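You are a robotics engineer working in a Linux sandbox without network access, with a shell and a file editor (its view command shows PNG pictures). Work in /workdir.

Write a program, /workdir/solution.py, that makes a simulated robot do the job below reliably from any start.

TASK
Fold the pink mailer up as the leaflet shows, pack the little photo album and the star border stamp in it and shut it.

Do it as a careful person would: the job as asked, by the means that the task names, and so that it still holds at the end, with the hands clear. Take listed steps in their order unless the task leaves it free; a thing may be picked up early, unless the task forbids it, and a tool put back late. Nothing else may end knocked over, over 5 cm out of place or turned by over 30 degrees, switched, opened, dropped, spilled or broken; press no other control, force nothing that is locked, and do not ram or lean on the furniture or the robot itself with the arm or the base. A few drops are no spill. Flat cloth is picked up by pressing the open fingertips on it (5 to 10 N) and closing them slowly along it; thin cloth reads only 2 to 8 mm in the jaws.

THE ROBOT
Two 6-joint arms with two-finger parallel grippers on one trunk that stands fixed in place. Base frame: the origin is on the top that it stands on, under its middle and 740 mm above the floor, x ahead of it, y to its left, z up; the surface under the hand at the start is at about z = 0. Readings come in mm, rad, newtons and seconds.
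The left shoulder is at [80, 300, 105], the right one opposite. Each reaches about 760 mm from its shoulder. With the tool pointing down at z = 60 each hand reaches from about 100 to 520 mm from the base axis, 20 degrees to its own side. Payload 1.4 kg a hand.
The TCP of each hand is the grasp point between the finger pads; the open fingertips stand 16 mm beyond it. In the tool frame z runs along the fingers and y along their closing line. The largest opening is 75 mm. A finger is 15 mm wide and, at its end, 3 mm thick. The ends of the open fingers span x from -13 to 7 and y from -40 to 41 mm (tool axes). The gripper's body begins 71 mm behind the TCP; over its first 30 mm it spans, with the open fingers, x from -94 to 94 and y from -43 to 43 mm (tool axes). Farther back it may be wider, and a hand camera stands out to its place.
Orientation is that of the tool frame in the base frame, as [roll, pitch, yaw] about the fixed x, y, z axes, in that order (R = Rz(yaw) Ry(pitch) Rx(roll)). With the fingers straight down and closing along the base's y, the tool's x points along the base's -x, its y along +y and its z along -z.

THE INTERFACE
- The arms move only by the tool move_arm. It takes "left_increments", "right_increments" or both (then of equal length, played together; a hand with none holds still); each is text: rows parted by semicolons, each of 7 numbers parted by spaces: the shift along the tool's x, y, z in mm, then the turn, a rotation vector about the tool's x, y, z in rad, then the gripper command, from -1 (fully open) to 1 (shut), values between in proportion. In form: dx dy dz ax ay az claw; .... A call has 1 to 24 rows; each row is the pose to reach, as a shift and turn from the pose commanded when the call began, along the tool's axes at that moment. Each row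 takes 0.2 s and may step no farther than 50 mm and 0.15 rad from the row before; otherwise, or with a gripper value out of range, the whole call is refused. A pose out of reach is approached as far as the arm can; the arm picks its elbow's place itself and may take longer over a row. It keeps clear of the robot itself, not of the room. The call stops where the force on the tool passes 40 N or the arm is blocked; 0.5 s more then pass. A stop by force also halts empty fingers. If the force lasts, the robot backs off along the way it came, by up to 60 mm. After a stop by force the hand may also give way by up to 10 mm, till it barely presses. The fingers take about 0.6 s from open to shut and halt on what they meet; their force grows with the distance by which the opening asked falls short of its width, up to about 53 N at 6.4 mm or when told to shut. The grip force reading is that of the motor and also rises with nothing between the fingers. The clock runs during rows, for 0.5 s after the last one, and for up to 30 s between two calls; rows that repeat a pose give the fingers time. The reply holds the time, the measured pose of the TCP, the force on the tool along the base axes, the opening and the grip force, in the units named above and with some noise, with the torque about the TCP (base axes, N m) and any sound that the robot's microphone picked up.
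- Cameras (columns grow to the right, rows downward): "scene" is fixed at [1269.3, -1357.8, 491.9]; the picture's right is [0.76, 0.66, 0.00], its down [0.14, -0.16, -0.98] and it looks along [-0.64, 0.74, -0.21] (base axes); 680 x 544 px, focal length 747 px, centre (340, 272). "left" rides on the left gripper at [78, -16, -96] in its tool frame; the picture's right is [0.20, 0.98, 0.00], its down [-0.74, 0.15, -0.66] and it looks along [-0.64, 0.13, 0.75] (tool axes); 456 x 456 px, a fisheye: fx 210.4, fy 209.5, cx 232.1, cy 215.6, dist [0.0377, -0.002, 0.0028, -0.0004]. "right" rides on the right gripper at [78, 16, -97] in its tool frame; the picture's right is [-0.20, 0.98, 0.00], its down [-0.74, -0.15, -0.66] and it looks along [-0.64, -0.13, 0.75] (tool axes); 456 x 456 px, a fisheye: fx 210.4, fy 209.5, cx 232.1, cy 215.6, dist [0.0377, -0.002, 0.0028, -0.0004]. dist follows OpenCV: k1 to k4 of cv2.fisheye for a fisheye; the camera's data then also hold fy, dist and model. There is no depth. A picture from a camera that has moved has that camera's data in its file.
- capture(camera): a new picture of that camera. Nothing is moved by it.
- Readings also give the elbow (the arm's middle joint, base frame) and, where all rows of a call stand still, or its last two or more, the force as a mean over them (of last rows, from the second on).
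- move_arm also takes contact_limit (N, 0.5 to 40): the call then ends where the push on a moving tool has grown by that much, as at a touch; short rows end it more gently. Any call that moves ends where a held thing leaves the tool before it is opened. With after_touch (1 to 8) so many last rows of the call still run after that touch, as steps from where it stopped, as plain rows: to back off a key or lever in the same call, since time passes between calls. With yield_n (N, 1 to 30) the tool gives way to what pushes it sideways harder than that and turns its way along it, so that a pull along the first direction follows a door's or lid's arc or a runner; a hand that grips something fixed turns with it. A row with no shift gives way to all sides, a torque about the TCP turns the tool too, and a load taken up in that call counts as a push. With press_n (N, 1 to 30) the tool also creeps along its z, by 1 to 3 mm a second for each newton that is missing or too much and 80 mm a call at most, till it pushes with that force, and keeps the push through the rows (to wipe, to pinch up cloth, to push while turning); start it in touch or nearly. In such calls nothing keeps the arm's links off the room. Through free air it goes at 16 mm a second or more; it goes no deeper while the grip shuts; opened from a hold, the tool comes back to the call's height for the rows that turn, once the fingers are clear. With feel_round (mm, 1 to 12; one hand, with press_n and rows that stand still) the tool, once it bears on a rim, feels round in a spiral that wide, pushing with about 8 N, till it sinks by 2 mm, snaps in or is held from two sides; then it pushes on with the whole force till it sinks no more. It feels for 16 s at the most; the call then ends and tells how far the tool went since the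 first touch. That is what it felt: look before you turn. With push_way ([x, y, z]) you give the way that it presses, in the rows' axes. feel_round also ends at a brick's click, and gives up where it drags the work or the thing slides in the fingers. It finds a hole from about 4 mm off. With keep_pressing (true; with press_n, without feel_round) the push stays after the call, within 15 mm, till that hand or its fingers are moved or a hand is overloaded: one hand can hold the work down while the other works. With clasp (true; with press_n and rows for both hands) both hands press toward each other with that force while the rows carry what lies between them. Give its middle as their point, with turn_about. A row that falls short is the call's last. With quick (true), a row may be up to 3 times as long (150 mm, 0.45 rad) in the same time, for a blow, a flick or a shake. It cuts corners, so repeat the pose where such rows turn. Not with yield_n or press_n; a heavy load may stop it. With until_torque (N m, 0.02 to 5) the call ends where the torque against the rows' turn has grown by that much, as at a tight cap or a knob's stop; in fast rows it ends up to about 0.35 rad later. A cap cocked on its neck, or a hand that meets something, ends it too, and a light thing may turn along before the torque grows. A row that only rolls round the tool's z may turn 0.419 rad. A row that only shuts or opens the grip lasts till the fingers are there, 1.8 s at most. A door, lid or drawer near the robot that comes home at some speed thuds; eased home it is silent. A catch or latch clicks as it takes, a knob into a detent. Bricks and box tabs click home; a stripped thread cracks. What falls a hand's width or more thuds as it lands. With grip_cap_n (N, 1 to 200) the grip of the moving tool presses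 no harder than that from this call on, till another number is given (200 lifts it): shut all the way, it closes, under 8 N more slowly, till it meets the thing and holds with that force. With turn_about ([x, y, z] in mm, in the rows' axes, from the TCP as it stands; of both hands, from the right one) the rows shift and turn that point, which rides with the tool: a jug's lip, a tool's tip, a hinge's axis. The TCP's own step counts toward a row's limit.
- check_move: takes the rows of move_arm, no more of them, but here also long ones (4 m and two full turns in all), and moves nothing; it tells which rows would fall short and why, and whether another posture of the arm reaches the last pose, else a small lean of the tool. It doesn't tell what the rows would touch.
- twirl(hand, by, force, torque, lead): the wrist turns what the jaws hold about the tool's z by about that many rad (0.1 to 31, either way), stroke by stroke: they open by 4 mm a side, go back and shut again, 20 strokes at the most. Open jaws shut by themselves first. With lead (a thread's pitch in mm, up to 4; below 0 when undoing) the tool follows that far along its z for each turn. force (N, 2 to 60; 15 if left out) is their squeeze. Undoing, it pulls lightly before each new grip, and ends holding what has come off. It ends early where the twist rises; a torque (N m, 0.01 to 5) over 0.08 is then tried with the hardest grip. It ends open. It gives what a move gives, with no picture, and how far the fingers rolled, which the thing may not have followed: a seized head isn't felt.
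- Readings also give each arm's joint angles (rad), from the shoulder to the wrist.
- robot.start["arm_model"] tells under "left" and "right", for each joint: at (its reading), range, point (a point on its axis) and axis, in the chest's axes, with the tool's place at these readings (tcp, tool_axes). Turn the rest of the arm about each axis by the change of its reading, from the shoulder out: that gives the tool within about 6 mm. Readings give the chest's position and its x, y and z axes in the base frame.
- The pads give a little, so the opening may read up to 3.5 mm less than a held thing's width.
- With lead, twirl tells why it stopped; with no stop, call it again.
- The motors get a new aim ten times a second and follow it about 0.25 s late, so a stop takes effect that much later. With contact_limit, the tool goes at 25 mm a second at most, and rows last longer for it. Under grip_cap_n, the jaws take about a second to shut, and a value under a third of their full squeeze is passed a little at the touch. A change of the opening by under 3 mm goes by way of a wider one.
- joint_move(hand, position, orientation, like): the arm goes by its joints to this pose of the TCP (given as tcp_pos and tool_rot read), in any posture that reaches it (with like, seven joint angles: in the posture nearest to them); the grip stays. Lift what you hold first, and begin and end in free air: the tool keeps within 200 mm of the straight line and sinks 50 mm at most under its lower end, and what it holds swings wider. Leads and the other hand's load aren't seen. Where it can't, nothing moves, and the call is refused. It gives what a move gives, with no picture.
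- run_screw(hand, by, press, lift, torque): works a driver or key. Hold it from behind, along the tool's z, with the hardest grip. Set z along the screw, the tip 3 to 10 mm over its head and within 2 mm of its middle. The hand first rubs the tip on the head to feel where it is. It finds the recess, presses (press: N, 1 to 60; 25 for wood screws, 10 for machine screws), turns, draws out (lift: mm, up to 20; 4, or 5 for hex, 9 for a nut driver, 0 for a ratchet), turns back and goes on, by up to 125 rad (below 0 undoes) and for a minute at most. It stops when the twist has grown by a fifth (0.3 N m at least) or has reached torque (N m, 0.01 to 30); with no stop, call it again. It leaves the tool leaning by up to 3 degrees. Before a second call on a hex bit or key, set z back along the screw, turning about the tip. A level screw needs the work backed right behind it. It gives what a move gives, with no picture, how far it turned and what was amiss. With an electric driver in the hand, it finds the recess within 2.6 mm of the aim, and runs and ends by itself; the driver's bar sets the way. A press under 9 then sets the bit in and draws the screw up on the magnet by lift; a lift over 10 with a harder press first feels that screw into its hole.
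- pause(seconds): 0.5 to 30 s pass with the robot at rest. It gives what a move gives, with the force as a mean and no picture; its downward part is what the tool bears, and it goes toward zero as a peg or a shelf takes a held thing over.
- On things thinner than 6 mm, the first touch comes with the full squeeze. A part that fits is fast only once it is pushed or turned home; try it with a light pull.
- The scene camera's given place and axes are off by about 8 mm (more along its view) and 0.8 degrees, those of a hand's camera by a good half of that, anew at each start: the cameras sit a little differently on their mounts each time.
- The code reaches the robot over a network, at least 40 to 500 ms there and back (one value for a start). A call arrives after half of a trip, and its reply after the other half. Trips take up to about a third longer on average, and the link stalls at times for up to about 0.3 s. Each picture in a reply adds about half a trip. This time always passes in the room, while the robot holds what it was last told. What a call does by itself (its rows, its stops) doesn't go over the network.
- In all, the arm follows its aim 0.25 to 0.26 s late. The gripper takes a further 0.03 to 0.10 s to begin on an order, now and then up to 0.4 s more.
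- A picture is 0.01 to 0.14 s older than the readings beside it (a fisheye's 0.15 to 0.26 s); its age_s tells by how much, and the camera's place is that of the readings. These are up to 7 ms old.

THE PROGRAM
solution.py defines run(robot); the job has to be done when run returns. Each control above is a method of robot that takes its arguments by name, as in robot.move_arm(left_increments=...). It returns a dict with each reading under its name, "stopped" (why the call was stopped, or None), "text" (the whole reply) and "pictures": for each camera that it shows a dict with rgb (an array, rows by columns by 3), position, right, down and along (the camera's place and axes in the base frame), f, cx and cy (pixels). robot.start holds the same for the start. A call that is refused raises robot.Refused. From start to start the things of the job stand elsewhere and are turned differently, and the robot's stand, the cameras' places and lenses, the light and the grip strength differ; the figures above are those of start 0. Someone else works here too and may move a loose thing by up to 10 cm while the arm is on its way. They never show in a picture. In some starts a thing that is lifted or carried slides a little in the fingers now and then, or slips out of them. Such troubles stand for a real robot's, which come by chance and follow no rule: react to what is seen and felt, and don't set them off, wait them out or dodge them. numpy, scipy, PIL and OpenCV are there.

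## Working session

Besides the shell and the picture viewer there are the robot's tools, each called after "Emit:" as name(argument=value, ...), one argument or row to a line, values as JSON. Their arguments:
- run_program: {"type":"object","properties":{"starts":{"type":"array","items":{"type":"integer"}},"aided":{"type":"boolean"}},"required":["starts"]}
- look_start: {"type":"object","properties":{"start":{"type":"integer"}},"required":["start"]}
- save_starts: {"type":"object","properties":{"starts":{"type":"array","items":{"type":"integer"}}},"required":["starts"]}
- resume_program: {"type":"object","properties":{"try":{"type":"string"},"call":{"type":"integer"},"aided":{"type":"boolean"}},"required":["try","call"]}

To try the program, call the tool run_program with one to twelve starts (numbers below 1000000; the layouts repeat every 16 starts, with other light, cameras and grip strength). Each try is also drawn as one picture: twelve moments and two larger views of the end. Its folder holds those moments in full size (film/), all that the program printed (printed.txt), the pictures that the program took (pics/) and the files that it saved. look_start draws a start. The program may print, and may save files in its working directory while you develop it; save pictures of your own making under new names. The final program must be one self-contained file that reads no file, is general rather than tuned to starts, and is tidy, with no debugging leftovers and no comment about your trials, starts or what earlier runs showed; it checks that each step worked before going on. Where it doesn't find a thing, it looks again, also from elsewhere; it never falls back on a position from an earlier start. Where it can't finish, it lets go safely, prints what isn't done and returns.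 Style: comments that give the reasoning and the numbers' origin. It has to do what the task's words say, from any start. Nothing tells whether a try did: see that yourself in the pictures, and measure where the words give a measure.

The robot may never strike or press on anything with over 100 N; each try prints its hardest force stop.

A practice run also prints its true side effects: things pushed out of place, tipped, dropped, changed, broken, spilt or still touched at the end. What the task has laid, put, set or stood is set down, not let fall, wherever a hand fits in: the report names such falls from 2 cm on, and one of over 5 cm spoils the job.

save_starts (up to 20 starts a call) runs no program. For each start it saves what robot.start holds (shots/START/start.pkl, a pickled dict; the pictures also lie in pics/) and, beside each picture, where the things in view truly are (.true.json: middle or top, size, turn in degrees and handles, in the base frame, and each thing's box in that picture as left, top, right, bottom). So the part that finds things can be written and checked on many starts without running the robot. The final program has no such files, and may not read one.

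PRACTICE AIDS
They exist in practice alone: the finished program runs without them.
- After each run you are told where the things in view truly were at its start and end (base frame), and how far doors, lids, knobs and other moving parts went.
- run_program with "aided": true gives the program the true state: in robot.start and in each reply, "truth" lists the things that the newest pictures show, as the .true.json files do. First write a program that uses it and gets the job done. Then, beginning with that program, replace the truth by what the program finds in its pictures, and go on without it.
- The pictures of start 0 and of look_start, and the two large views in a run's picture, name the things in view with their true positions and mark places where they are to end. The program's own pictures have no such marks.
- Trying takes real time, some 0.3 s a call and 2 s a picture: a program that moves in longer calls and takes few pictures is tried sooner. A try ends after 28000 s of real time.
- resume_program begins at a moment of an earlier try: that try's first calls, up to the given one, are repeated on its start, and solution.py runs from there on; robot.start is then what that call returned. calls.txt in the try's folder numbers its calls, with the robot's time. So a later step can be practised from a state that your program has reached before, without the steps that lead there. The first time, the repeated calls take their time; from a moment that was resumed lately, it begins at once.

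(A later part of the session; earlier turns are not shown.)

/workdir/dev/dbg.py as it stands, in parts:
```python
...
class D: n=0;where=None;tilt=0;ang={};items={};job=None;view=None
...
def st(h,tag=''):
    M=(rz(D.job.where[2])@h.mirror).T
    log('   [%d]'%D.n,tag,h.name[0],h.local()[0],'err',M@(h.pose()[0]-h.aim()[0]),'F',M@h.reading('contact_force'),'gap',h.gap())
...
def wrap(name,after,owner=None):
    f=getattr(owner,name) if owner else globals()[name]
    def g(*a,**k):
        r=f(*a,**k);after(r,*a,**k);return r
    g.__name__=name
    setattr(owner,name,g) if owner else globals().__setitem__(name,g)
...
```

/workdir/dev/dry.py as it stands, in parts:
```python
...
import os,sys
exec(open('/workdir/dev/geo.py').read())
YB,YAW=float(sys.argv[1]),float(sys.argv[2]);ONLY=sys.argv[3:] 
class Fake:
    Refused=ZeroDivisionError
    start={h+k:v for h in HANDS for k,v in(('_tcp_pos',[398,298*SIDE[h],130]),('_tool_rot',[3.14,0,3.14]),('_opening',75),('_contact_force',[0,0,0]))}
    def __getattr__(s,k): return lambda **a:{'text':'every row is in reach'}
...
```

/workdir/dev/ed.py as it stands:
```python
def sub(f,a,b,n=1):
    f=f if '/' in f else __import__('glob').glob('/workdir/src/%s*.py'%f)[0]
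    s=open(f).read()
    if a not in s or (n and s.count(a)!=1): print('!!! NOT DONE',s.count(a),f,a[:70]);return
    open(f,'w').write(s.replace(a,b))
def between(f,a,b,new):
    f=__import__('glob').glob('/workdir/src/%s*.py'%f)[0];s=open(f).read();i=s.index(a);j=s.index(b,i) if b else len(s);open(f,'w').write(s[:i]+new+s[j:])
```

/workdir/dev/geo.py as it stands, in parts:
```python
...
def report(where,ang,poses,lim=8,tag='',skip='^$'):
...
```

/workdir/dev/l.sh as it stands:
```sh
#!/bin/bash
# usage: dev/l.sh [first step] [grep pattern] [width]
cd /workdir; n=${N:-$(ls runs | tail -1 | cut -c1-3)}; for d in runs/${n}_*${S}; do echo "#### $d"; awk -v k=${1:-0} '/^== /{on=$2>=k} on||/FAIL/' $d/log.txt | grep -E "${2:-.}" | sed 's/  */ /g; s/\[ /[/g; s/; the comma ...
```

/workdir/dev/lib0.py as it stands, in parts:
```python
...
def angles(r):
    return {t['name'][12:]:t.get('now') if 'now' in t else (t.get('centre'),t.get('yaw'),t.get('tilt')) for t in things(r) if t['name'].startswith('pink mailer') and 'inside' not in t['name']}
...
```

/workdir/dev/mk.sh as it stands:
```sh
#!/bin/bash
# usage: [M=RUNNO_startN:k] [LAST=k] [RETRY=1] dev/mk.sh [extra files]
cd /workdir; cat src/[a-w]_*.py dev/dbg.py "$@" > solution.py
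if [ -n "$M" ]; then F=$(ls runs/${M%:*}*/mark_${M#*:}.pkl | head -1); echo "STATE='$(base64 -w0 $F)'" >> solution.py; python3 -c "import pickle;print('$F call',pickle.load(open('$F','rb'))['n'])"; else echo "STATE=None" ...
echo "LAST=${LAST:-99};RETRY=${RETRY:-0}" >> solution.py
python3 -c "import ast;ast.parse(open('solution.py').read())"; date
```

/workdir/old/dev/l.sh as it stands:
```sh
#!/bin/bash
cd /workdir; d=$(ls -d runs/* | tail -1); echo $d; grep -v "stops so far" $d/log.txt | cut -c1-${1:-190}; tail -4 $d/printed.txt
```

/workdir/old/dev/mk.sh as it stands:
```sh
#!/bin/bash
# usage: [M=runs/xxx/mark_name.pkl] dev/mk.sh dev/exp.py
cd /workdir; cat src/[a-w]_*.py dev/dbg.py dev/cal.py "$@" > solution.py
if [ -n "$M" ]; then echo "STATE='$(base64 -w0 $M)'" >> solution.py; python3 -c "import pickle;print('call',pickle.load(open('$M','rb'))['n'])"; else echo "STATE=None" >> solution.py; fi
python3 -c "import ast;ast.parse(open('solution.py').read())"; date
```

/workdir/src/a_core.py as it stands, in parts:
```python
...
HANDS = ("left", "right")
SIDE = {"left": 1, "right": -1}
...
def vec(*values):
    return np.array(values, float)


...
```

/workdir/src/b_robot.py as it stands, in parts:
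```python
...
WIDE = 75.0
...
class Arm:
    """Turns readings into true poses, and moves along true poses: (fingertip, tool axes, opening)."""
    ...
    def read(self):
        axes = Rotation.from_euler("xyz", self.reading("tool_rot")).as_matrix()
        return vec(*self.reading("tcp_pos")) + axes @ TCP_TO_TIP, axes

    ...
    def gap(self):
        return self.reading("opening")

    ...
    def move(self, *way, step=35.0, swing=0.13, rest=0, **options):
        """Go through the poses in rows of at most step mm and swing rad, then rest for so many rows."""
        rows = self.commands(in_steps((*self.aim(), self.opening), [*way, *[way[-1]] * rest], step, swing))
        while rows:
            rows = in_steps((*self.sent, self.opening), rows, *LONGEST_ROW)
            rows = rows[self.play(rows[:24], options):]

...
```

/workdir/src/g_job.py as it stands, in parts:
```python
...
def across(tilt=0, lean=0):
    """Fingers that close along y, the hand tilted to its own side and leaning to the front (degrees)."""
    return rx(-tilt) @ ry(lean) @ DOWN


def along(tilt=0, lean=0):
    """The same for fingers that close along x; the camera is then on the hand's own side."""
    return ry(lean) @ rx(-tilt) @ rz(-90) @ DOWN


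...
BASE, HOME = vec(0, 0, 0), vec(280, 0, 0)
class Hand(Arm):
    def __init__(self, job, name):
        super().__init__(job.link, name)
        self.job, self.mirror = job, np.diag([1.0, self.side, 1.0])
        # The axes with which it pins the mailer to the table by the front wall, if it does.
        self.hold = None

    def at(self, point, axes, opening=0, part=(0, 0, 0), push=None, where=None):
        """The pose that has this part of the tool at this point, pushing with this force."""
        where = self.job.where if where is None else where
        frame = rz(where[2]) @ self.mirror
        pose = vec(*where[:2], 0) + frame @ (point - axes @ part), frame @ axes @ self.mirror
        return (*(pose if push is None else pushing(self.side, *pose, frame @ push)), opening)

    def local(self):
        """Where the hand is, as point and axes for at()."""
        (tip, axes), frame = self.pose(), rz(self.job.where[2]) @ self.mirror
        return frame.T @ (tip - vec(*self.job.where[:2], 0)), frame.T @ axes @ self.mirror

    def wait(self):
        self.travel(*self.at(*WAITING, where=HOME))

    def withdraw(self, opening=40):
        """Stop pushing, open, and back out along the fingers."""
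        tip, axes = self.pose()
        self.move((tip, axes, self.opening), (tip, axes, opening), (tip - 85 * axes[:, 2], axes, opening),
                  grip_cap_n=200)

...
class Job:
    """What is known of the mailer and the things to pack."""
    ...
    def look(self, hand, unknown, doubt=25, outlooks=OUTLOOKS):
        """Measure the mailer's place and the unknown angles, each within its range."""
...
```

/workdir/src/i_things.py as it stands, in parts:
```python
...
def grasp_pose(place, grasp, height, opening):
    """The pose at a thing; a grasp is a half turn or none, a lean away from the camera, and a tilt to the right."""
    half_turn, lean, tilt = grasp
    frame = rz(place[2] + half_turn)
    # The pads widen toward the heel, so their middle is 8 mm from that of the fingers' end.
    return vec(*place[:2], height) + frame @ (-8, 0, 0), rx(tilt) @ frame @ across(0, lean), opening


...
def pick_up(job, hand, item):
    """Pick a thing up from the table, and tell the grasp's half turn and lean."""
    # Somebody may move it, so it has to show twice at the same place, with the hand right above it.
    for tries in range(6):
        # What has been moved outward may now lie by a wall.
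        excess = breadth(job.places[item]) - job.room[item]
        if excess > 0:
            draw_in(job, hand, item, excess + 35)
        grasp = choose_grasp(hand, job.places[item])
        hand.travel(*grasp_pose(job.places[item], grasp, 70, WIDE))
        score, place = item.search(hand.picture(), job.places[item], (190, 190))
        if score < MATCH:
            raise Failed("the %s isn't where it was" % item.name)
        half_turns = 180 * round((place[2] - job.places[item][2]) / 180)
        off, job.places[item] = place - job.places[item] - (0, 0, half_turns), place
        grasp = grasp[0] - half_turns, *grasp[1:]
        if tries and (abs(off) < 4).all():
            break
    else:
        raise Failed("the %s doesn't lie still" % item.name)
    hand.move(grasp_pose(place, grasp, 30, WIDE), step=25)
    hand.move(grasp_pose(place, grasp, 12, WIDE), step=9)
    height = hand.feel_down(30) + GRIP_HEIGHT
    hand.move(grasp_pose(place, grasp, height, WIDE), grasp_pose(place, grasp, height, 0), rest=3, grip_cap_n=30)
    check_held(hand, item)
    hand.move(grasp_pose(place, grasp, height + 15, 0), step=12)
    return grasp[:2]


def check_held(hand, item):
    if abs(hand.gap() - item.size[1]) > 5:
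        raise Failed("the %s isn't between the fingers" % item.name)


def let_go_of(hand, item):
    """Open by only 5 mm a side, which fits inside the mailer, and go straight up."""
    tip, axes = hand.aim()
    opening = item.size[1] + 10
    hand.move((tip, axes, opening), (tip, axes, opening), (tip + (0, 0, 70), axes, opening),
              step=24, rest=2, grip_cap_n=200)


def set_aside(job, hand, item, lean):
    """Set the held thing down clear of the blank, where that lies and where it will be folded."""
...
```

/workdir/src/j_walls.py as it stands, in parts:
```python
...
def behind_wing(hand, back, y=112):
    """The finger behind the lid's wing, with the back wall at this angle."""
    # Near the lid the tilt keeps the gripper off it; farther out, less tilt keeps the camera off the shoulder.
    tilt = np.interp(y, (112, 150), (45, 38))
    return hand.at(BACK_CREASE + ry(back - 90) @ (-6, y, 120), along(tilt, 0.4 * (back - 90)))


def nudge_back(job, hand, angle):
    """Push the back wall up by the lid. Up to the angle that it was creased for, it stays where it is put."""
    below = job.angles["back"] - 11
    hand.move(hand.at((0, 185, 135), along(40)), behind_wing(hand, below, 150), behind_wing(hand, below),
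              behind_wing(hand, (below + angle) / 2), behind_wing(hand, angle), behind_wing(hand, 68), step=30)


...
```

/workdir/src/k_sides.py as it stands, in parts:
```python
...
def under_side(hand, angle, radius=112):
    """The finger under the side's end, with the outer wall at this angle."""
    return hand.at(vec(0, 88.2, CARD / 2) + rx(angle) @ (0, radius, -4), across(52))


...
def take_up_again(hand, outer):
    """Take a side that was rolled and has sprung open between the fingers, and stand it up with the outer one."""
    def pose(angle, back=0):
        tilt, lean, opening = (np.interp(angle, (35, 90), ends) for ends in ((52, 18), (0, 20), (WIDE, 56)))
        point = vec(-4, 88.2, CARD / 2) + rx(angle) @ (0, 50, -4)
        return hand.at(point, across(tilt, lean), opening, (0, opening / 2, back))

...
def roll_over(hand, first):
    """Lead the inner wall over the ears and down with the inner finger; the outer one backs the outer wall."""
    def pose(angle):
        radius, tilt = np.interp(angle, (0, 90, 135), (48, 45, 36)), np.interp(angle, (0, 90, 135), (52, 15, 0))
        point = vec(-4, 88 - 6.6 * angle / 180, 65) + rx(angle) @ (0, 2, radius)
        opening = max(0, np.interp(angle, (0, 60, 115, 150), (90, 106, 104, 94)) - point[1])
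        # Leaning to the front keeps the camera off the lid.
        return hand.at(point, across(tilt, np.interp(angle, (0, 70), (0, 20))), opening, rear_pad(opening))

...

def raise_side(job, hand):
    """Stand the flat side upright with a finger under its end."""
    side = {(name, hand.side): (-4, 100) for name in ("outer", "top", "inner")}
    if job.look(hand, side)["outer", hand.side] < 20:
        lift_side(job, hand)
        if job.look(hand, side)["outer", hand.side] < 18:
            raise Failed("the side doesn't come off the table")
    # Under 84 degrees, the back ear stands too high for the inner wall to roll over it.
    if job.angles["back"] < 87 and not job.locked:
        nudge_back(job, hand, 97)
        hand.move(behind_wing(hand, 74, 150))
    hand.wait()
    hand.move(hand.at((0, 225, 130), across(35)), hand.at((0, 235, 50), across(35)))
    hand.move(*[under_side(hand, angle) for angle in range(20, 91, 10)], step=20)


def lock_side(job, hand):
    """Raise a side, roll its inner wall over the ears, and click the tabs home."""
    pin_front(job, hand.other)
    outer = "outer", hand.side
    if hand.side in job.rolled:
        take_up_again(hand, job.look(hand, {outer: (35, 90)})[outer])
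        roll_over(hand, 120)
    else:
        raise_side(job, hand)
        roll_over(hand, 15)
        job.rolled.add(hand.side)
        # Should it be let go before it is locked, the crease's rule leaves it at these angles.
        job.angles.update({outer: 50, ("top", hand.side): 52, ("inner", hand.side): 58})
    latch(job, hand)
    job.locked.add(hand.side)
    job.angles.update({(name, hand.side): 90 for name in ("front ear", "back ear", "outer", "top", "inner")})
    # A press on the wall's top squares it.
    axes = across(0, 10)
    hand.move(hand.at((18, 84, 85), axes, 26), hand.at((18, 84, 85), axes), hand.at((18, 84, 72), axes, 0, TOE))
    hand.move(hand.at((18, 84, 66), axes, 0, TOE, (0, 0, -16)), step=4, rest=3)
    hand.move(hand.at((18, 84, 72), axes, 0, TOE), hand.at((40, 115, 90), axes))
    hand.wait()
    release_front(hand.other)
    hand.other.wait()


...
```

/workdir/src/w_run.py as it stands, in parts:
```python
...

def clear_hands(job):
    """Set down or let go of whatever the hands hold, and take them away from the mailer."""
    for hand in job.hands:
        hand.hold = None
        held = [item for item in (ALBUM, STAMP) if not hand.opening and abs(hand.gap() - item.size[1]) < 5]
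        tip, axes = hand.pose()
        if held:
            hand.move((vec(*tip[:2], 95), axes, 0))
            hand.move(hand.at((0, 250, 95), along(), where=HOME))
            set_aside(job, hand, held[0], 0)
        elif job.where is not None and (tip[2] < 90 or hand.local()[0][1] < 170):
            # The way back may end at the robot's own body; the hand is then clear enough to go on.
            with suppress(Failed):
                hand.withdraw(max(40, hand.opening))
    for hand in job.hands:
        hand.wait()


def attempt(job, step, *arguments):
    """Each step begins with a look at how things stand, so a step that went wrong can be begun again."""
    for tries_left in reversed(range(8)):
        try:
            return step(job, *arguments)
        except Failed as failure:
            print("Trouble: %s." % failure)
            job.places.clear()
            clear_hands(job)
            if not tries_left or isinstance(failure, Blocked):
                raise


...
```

View /tmp/m.png

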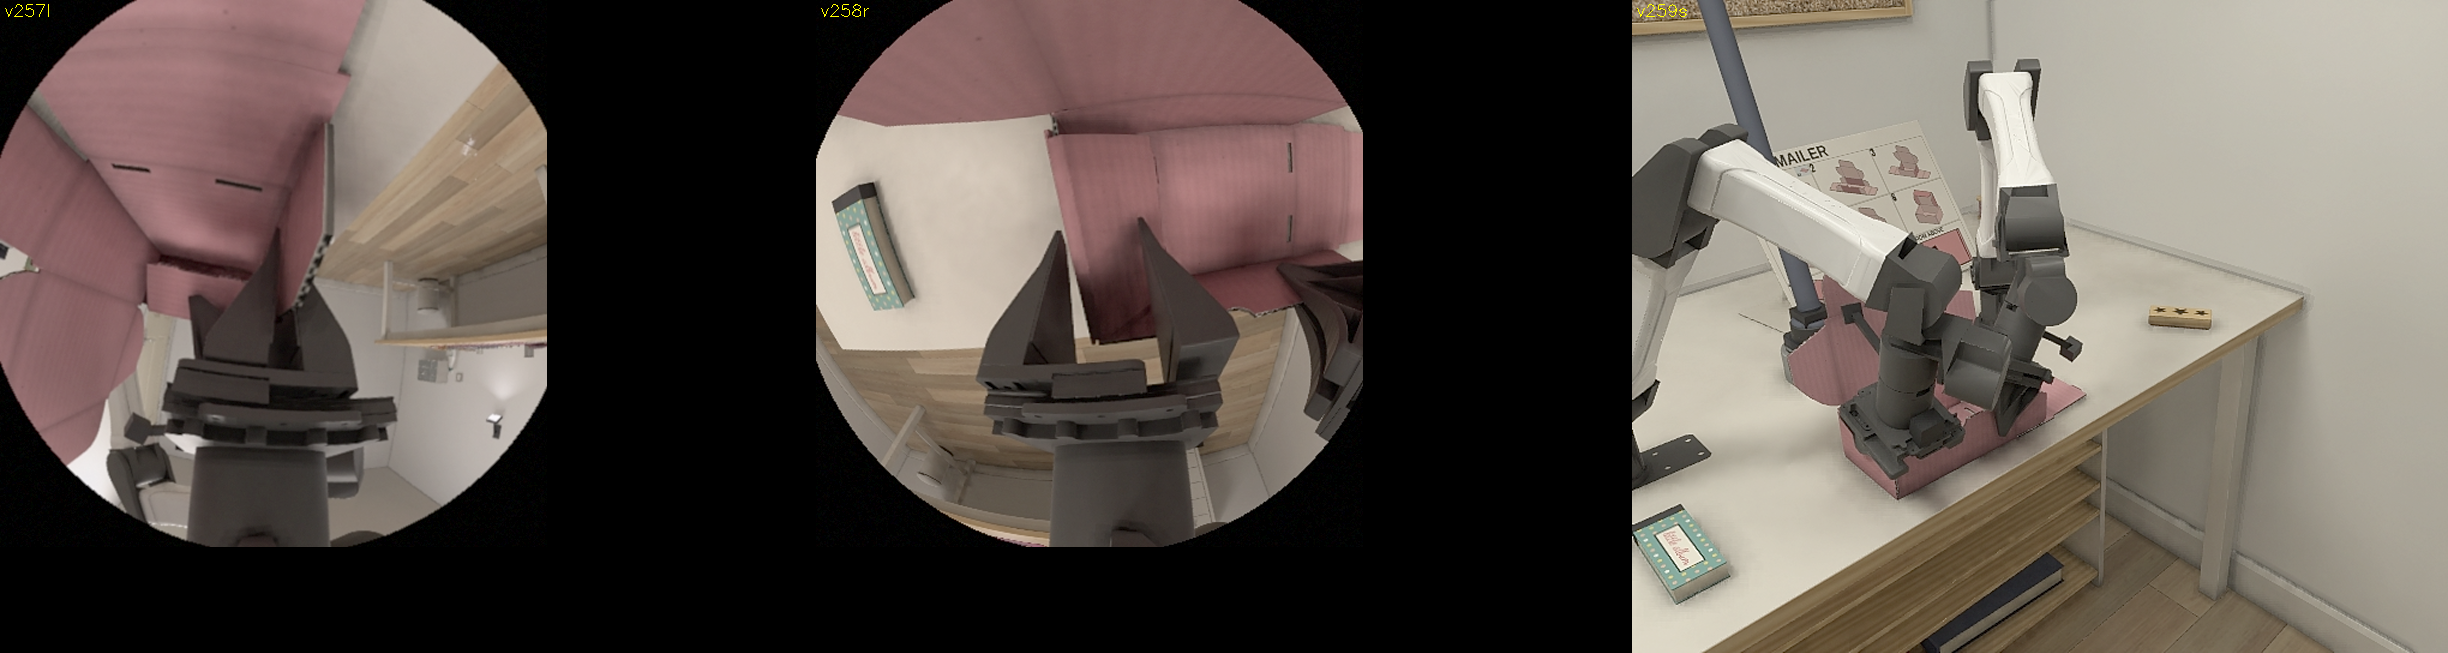

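```bash
cd /workdir && cat > /tmp/t.py <<'E'
exec(open('/workdir/dev/geo.py').read())
class F:
    start={h+k:v for h in HANDS for k,v in(('_tcp_pos',[398,298*SIDE[h],130]),('_tool_rot',[3.14,0,3.14]),('_opening',75),('_contact_force',[0,0,0]))}
J=Job(F());J.where=HOME;h=J.right
W=[]
Arm.move=lambda s,*w,**k:W.extend(w)
W+= [under_side(h,a) for a in(60,70,80,90)]
roll_over(h,15)
for t,o in((8,40),(9,27),(3,12),(-1,4),(11,15)): W.append(h.at((2, 90.5, 63), across(-t, 20), o, (0, o / 2, -26.6)))
for B in(91,):
  for i,p in enumerate(W):
    report(HOME,{'front':88,'back':B},{'right':p},lim=15,tag='%d'%i,skip='ear|outer|top|inner|front|J')
E
python3 /tmp/t.py; grep -h -E "^\[[0-9]+\] (nudge_bac|raise_sid|roll_over|fold_side)" runs/0[345]*/log.txt | grep -E "B=" | cut -c1-150 | tail -40
```

```text
0 
1 
2 
3 
4 
5 
6 
7 
8 
9 r.cam/flap 7
10 r.cam/lid 7 r.cam/flap -3 r.cam/wing- 12
11 r.stalk/lid 14 r.stalk/flap 13 r.cam/lid 0 r.cam/flap -8 r.cam/wing- 6
12 r.stalk/lid 13 r.stalk/flap 13 r.cam/lid -4 r.cam/flap -7 r.cam/wing- 3
13 r.stalk/lid 10 r.stalk/flap 12 r.cam/lid -11 r.cam/flap -8
14 r.stalk/lid 10 r.stalk/flap 12 r.cam/lid -11 r.cam/flap -8
15 r.stalk/lid 10 r.stalk/flap 10 r.stalk/wing- 15 r.cam/lid -9 r.cam/flap -9 r.cam/wing- 0
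16 r.stalk/lid 10 r.stalk/flap 11 r.stalk/wing- 10 r.cam/lid -7 r.cam/flap -9 r.cam/wing- -2
17 r.stalk/lid 10 r.stalk/flap 12 r.cam/lid -11 r.cam/flap -8
[209] nudge_bac r [-106.  111.  107.] e [-124.   30.  -23.] F [1. 1. 1.] g0 [311.   2.   2.]  B=79 L=1 w-=2
[259] nudge_bac r [-107.  112.  109.] e [-131.   25.  -21.] F [0. 2. 1.] g0 [281.   1.  -1.]  B=91 out-=23
[268] roll_over r [-5. 73. 41.] e [ -5. -20. -72.] F [-2.  1.  2.] g42 [281.   3.  -2.]  B=89 in-=53 out-=87 top-=81
[187] nudge_bac r [-109.  113.  108.] e [-129.   31.  -22.] F [ 1. -1.  1.] g0 [311.  -1.  -2.]  B=78 w-=2
[239] nudge_bac r [-107.  113.  109.] e [-132.   26.  -21.] F [-1.  0.  2.] g0 [277.  -1.  -2.]  B=88 L=2 out-=23
[233] nudge_bac r [-107.  112.  111.] e [-126.   31.  -19.] F [1. 1. 1.] g0 [315.   0.  -1.]  B=79 w-=2
[283] nudge_bac r [-108.  113.  111.] e [-132.   24.  -19.] F [1. 1. 1.] g0 [279.   4.  -0.]  B=92 out-=22
[292] roll_over r [-7. 74. 44.] e [ -7. -19. -70.] F [-0.  1.  2.] g42 [278.   5.  -1.]  B=88 fe-=89 in-=47 out-=87 top-=85
[322] fold_side l [  5. 229.  49.] e [  4. -15. -91.] F [-1. -1.  0.] g0 [286.  -5.  -1.]  B=87 F=88 be-=90 be+=92 fe-=90 fe+=91 in-=90 in+=1 out-=90 
```

```bash
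cd /workdir && grep -H -E "BIG|passed its limit" runs/06[3-8]*/log.txt | sed 's/runs.//; s/.log.txt//; s/  */ /g; s/\. / /g' | cut -c1-140 | head -70; grep -n "hand.move(\*\[pose(lean, low, 45)" runs/063_start36/solution.py; N=063 S=t36 dev/l.sh 4 | head -14
```

```text
063_start36: [172] stopped in row 5 (left hand): the force on the tool passed its limit at 40 N (the readings are from after the stop); the 
1196:            hand.move(*[pose(lean, low, 45) for lean in leans], swing=0.1)
#### runs/063_start36
== 4 lift_front call 165 t=232
[168] fit l [253.8 15.2 -7.9] s 0.60 F=-1
 [172] stopped in row 5 (left hand): the force on the tool passed its limit at 40 N (the readings are from after the stop)
[179] fit l [253.5 15.5 -8 ] s 0.59 F=6
[189] fit l [249.4 17.5 -7.6] s 0.59 F=37
[199] fit l [248 21.2 -8 ] s 0.56 F=57
== 5 start_back call 199 t=312
[202] fit r [246.5 18.6 -8.1] s 0.72 F=57
[208] fit l [363.8 -15.3 2.8] s 0.88 F=89
[222] fit r [324.6 0.3 -1.2] s 0.84 B=69 F=58
== 6 crease_back call 222 t=369
[225] fit l [323.7 4 -1 ] s 0.84 B=69 F=58 be-=0 be+=2
 [231] felt 6.3 l [-10.7 182.9 5.5] err [-1 0.9 1.7] F [0.9 1.1 7.8] gap 69.6
```

```bash
cd /workdir && cat > /tmp/e.py <<'E'
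exec(open('dev/ed.py').read())
sub('k','''def raise_side(job, hand):''','''def trim_back(job, hand):
    """Set the back wall to about 88 degrees, till a locked side holds it there."""
    # Under 84 its ear is too high for the wall's top to roll over it; over 91 the wing is in the side's way.
    for angle in (89, 92, 97):
        if job.angles["back"] < 86.5 and not job.locked:
            nudge_back(job, hand, angle)
            hand.move(behind_wing(hand, 74, 150))
            hand.wait()
            job.look(hand, {"back": (75, 95)})
    hand.wait()


def raise_side(job, hand):''')
between('k','    # Under 84 degrees, the back ear stands','    hand.move(hand.at((0, 225, 130), across(35))','    trim_back(job, hand)\n')
sub('k','''        take_up_again(hand, job.look(hand, {outer: (35, 90)})[outer])
''','''        job.look(hand, {outer: (35, 90)})
        trim_back(job, hand)
        take_up_again(hand, job.angles[outer])
''')
sub('g','''        self.hold = None

''','''        self.hold = None
        # The thing that it carries, if any.
        self.load = None

''')
sub('i','''    check_held(hand, item)
    hand.move(grasp_pose(place, grasp, height + 15, 0), step=12)''','''    check_held(hand, item)
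    hand.load = item
    hand.move(grasp_pose(place, grasp, height + 15, 0), step=12)''')
sub('i','''    opening = item.size[1] + 10
''','''    hand.load, opening = None, item.size[1] + 10
''')
between('w','def clear_hands(job):','def attempt(','''def clear_hands(job):
    """Set down or let go of whatever the hands hold, and take them away from the mailer."""
    for hand in job.hands:
        item, hand.load, hand.hold = hand.load, None, None
        if item:
            with suppress(Failed):
                check_held(hand, item)
                tip, axes = hand.pose()
                hand.move((vec(*tip[:2], 95), axes, 0))
                hand.move(hand.at((0, 250, 95), along(), where=HOME))
                set_aside(job, hand, item, 0)
        if job.where is not None and (hand.pose()[0][2] < 90 or hand.local()[0][1] < 170):
            # The way back may end at the robot's own body; the hand is then clear enough to go on.
            with suppress(Failed):
                hand.withdraw(max(40, hand.opening, min(WIDE, hand.gap() + 10)))
    for hand in job.hands:
        hand.wait()


''')
E
python3 /tmp/e.py; sed -n '/^def fit_mailer/,$p' src/f_fit.py; grep -n "take_up_again" -B3 -A3 src/k_sides.py | tail -12
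```

```text
def fit_mailer(view, where, angles, unknown, span):
    """The mailer's place, angles and support; unknown gives the range for those angles that have to be searched."""
    panels = set(PANELS) - carried_by(unknown)
    # A raised front or back wall may sag at any time, till a side wall holds it.
    held = 90 in (angles.get(("inner", 1)), angles.get(("inner", -1)))
    loose = [name for name in PANELS if name in unknown or name in ("front", "back") and angles.get(name) and not held]
    while span > 15:
        where, span = search_place(view, where, angles, panels, span), span / 2.5
    where, angles, _ = refine(view, where, angles, [name for name in loose if name in panels], panels, (8, 4))
    left = list(unknown)
    while left:
        name = left.pop(0)
        angles[name] = search_angle(view, where, angles, name, *unknown[name], carried_by([name]) - carried_by(left))
    return refine(view, where, angles, loose, PANELS, (5, 3))
73:def take_up_again(hand, outer):
74-    """Take a side that was rolled and has sprung open between the fingers, and stand it up with the outer one."""
75-    def pose(angle, back=0):
76-        tilt, lean, opening = (np.interp(angle, (35, 90), ends) for ends in ((52, 18), (0, 20), (WIDE, 56)))
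--
143-    if hand.side in job.rolled:
144-        job.look(hand, {outer: (35, 90)})
145-        trim_back(job, hand)
146:        take_up_again(hand, job.angles[outer])
147-        roll_over(hand, 120)
148-    else:
149-        raise_side(job, hand)
```

```bash
cd /workdir && cat > dev/x.py <<'E'
D.trace=['roll_over','nudge_back']
wrap('draw_in',lambda r,j,h,i,l:st(h,'drawn %s'%j.places[i]))
E
RETRY=1 dev/mk.sh dev/x.py
```

```text
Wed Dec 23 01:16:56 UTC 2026
```

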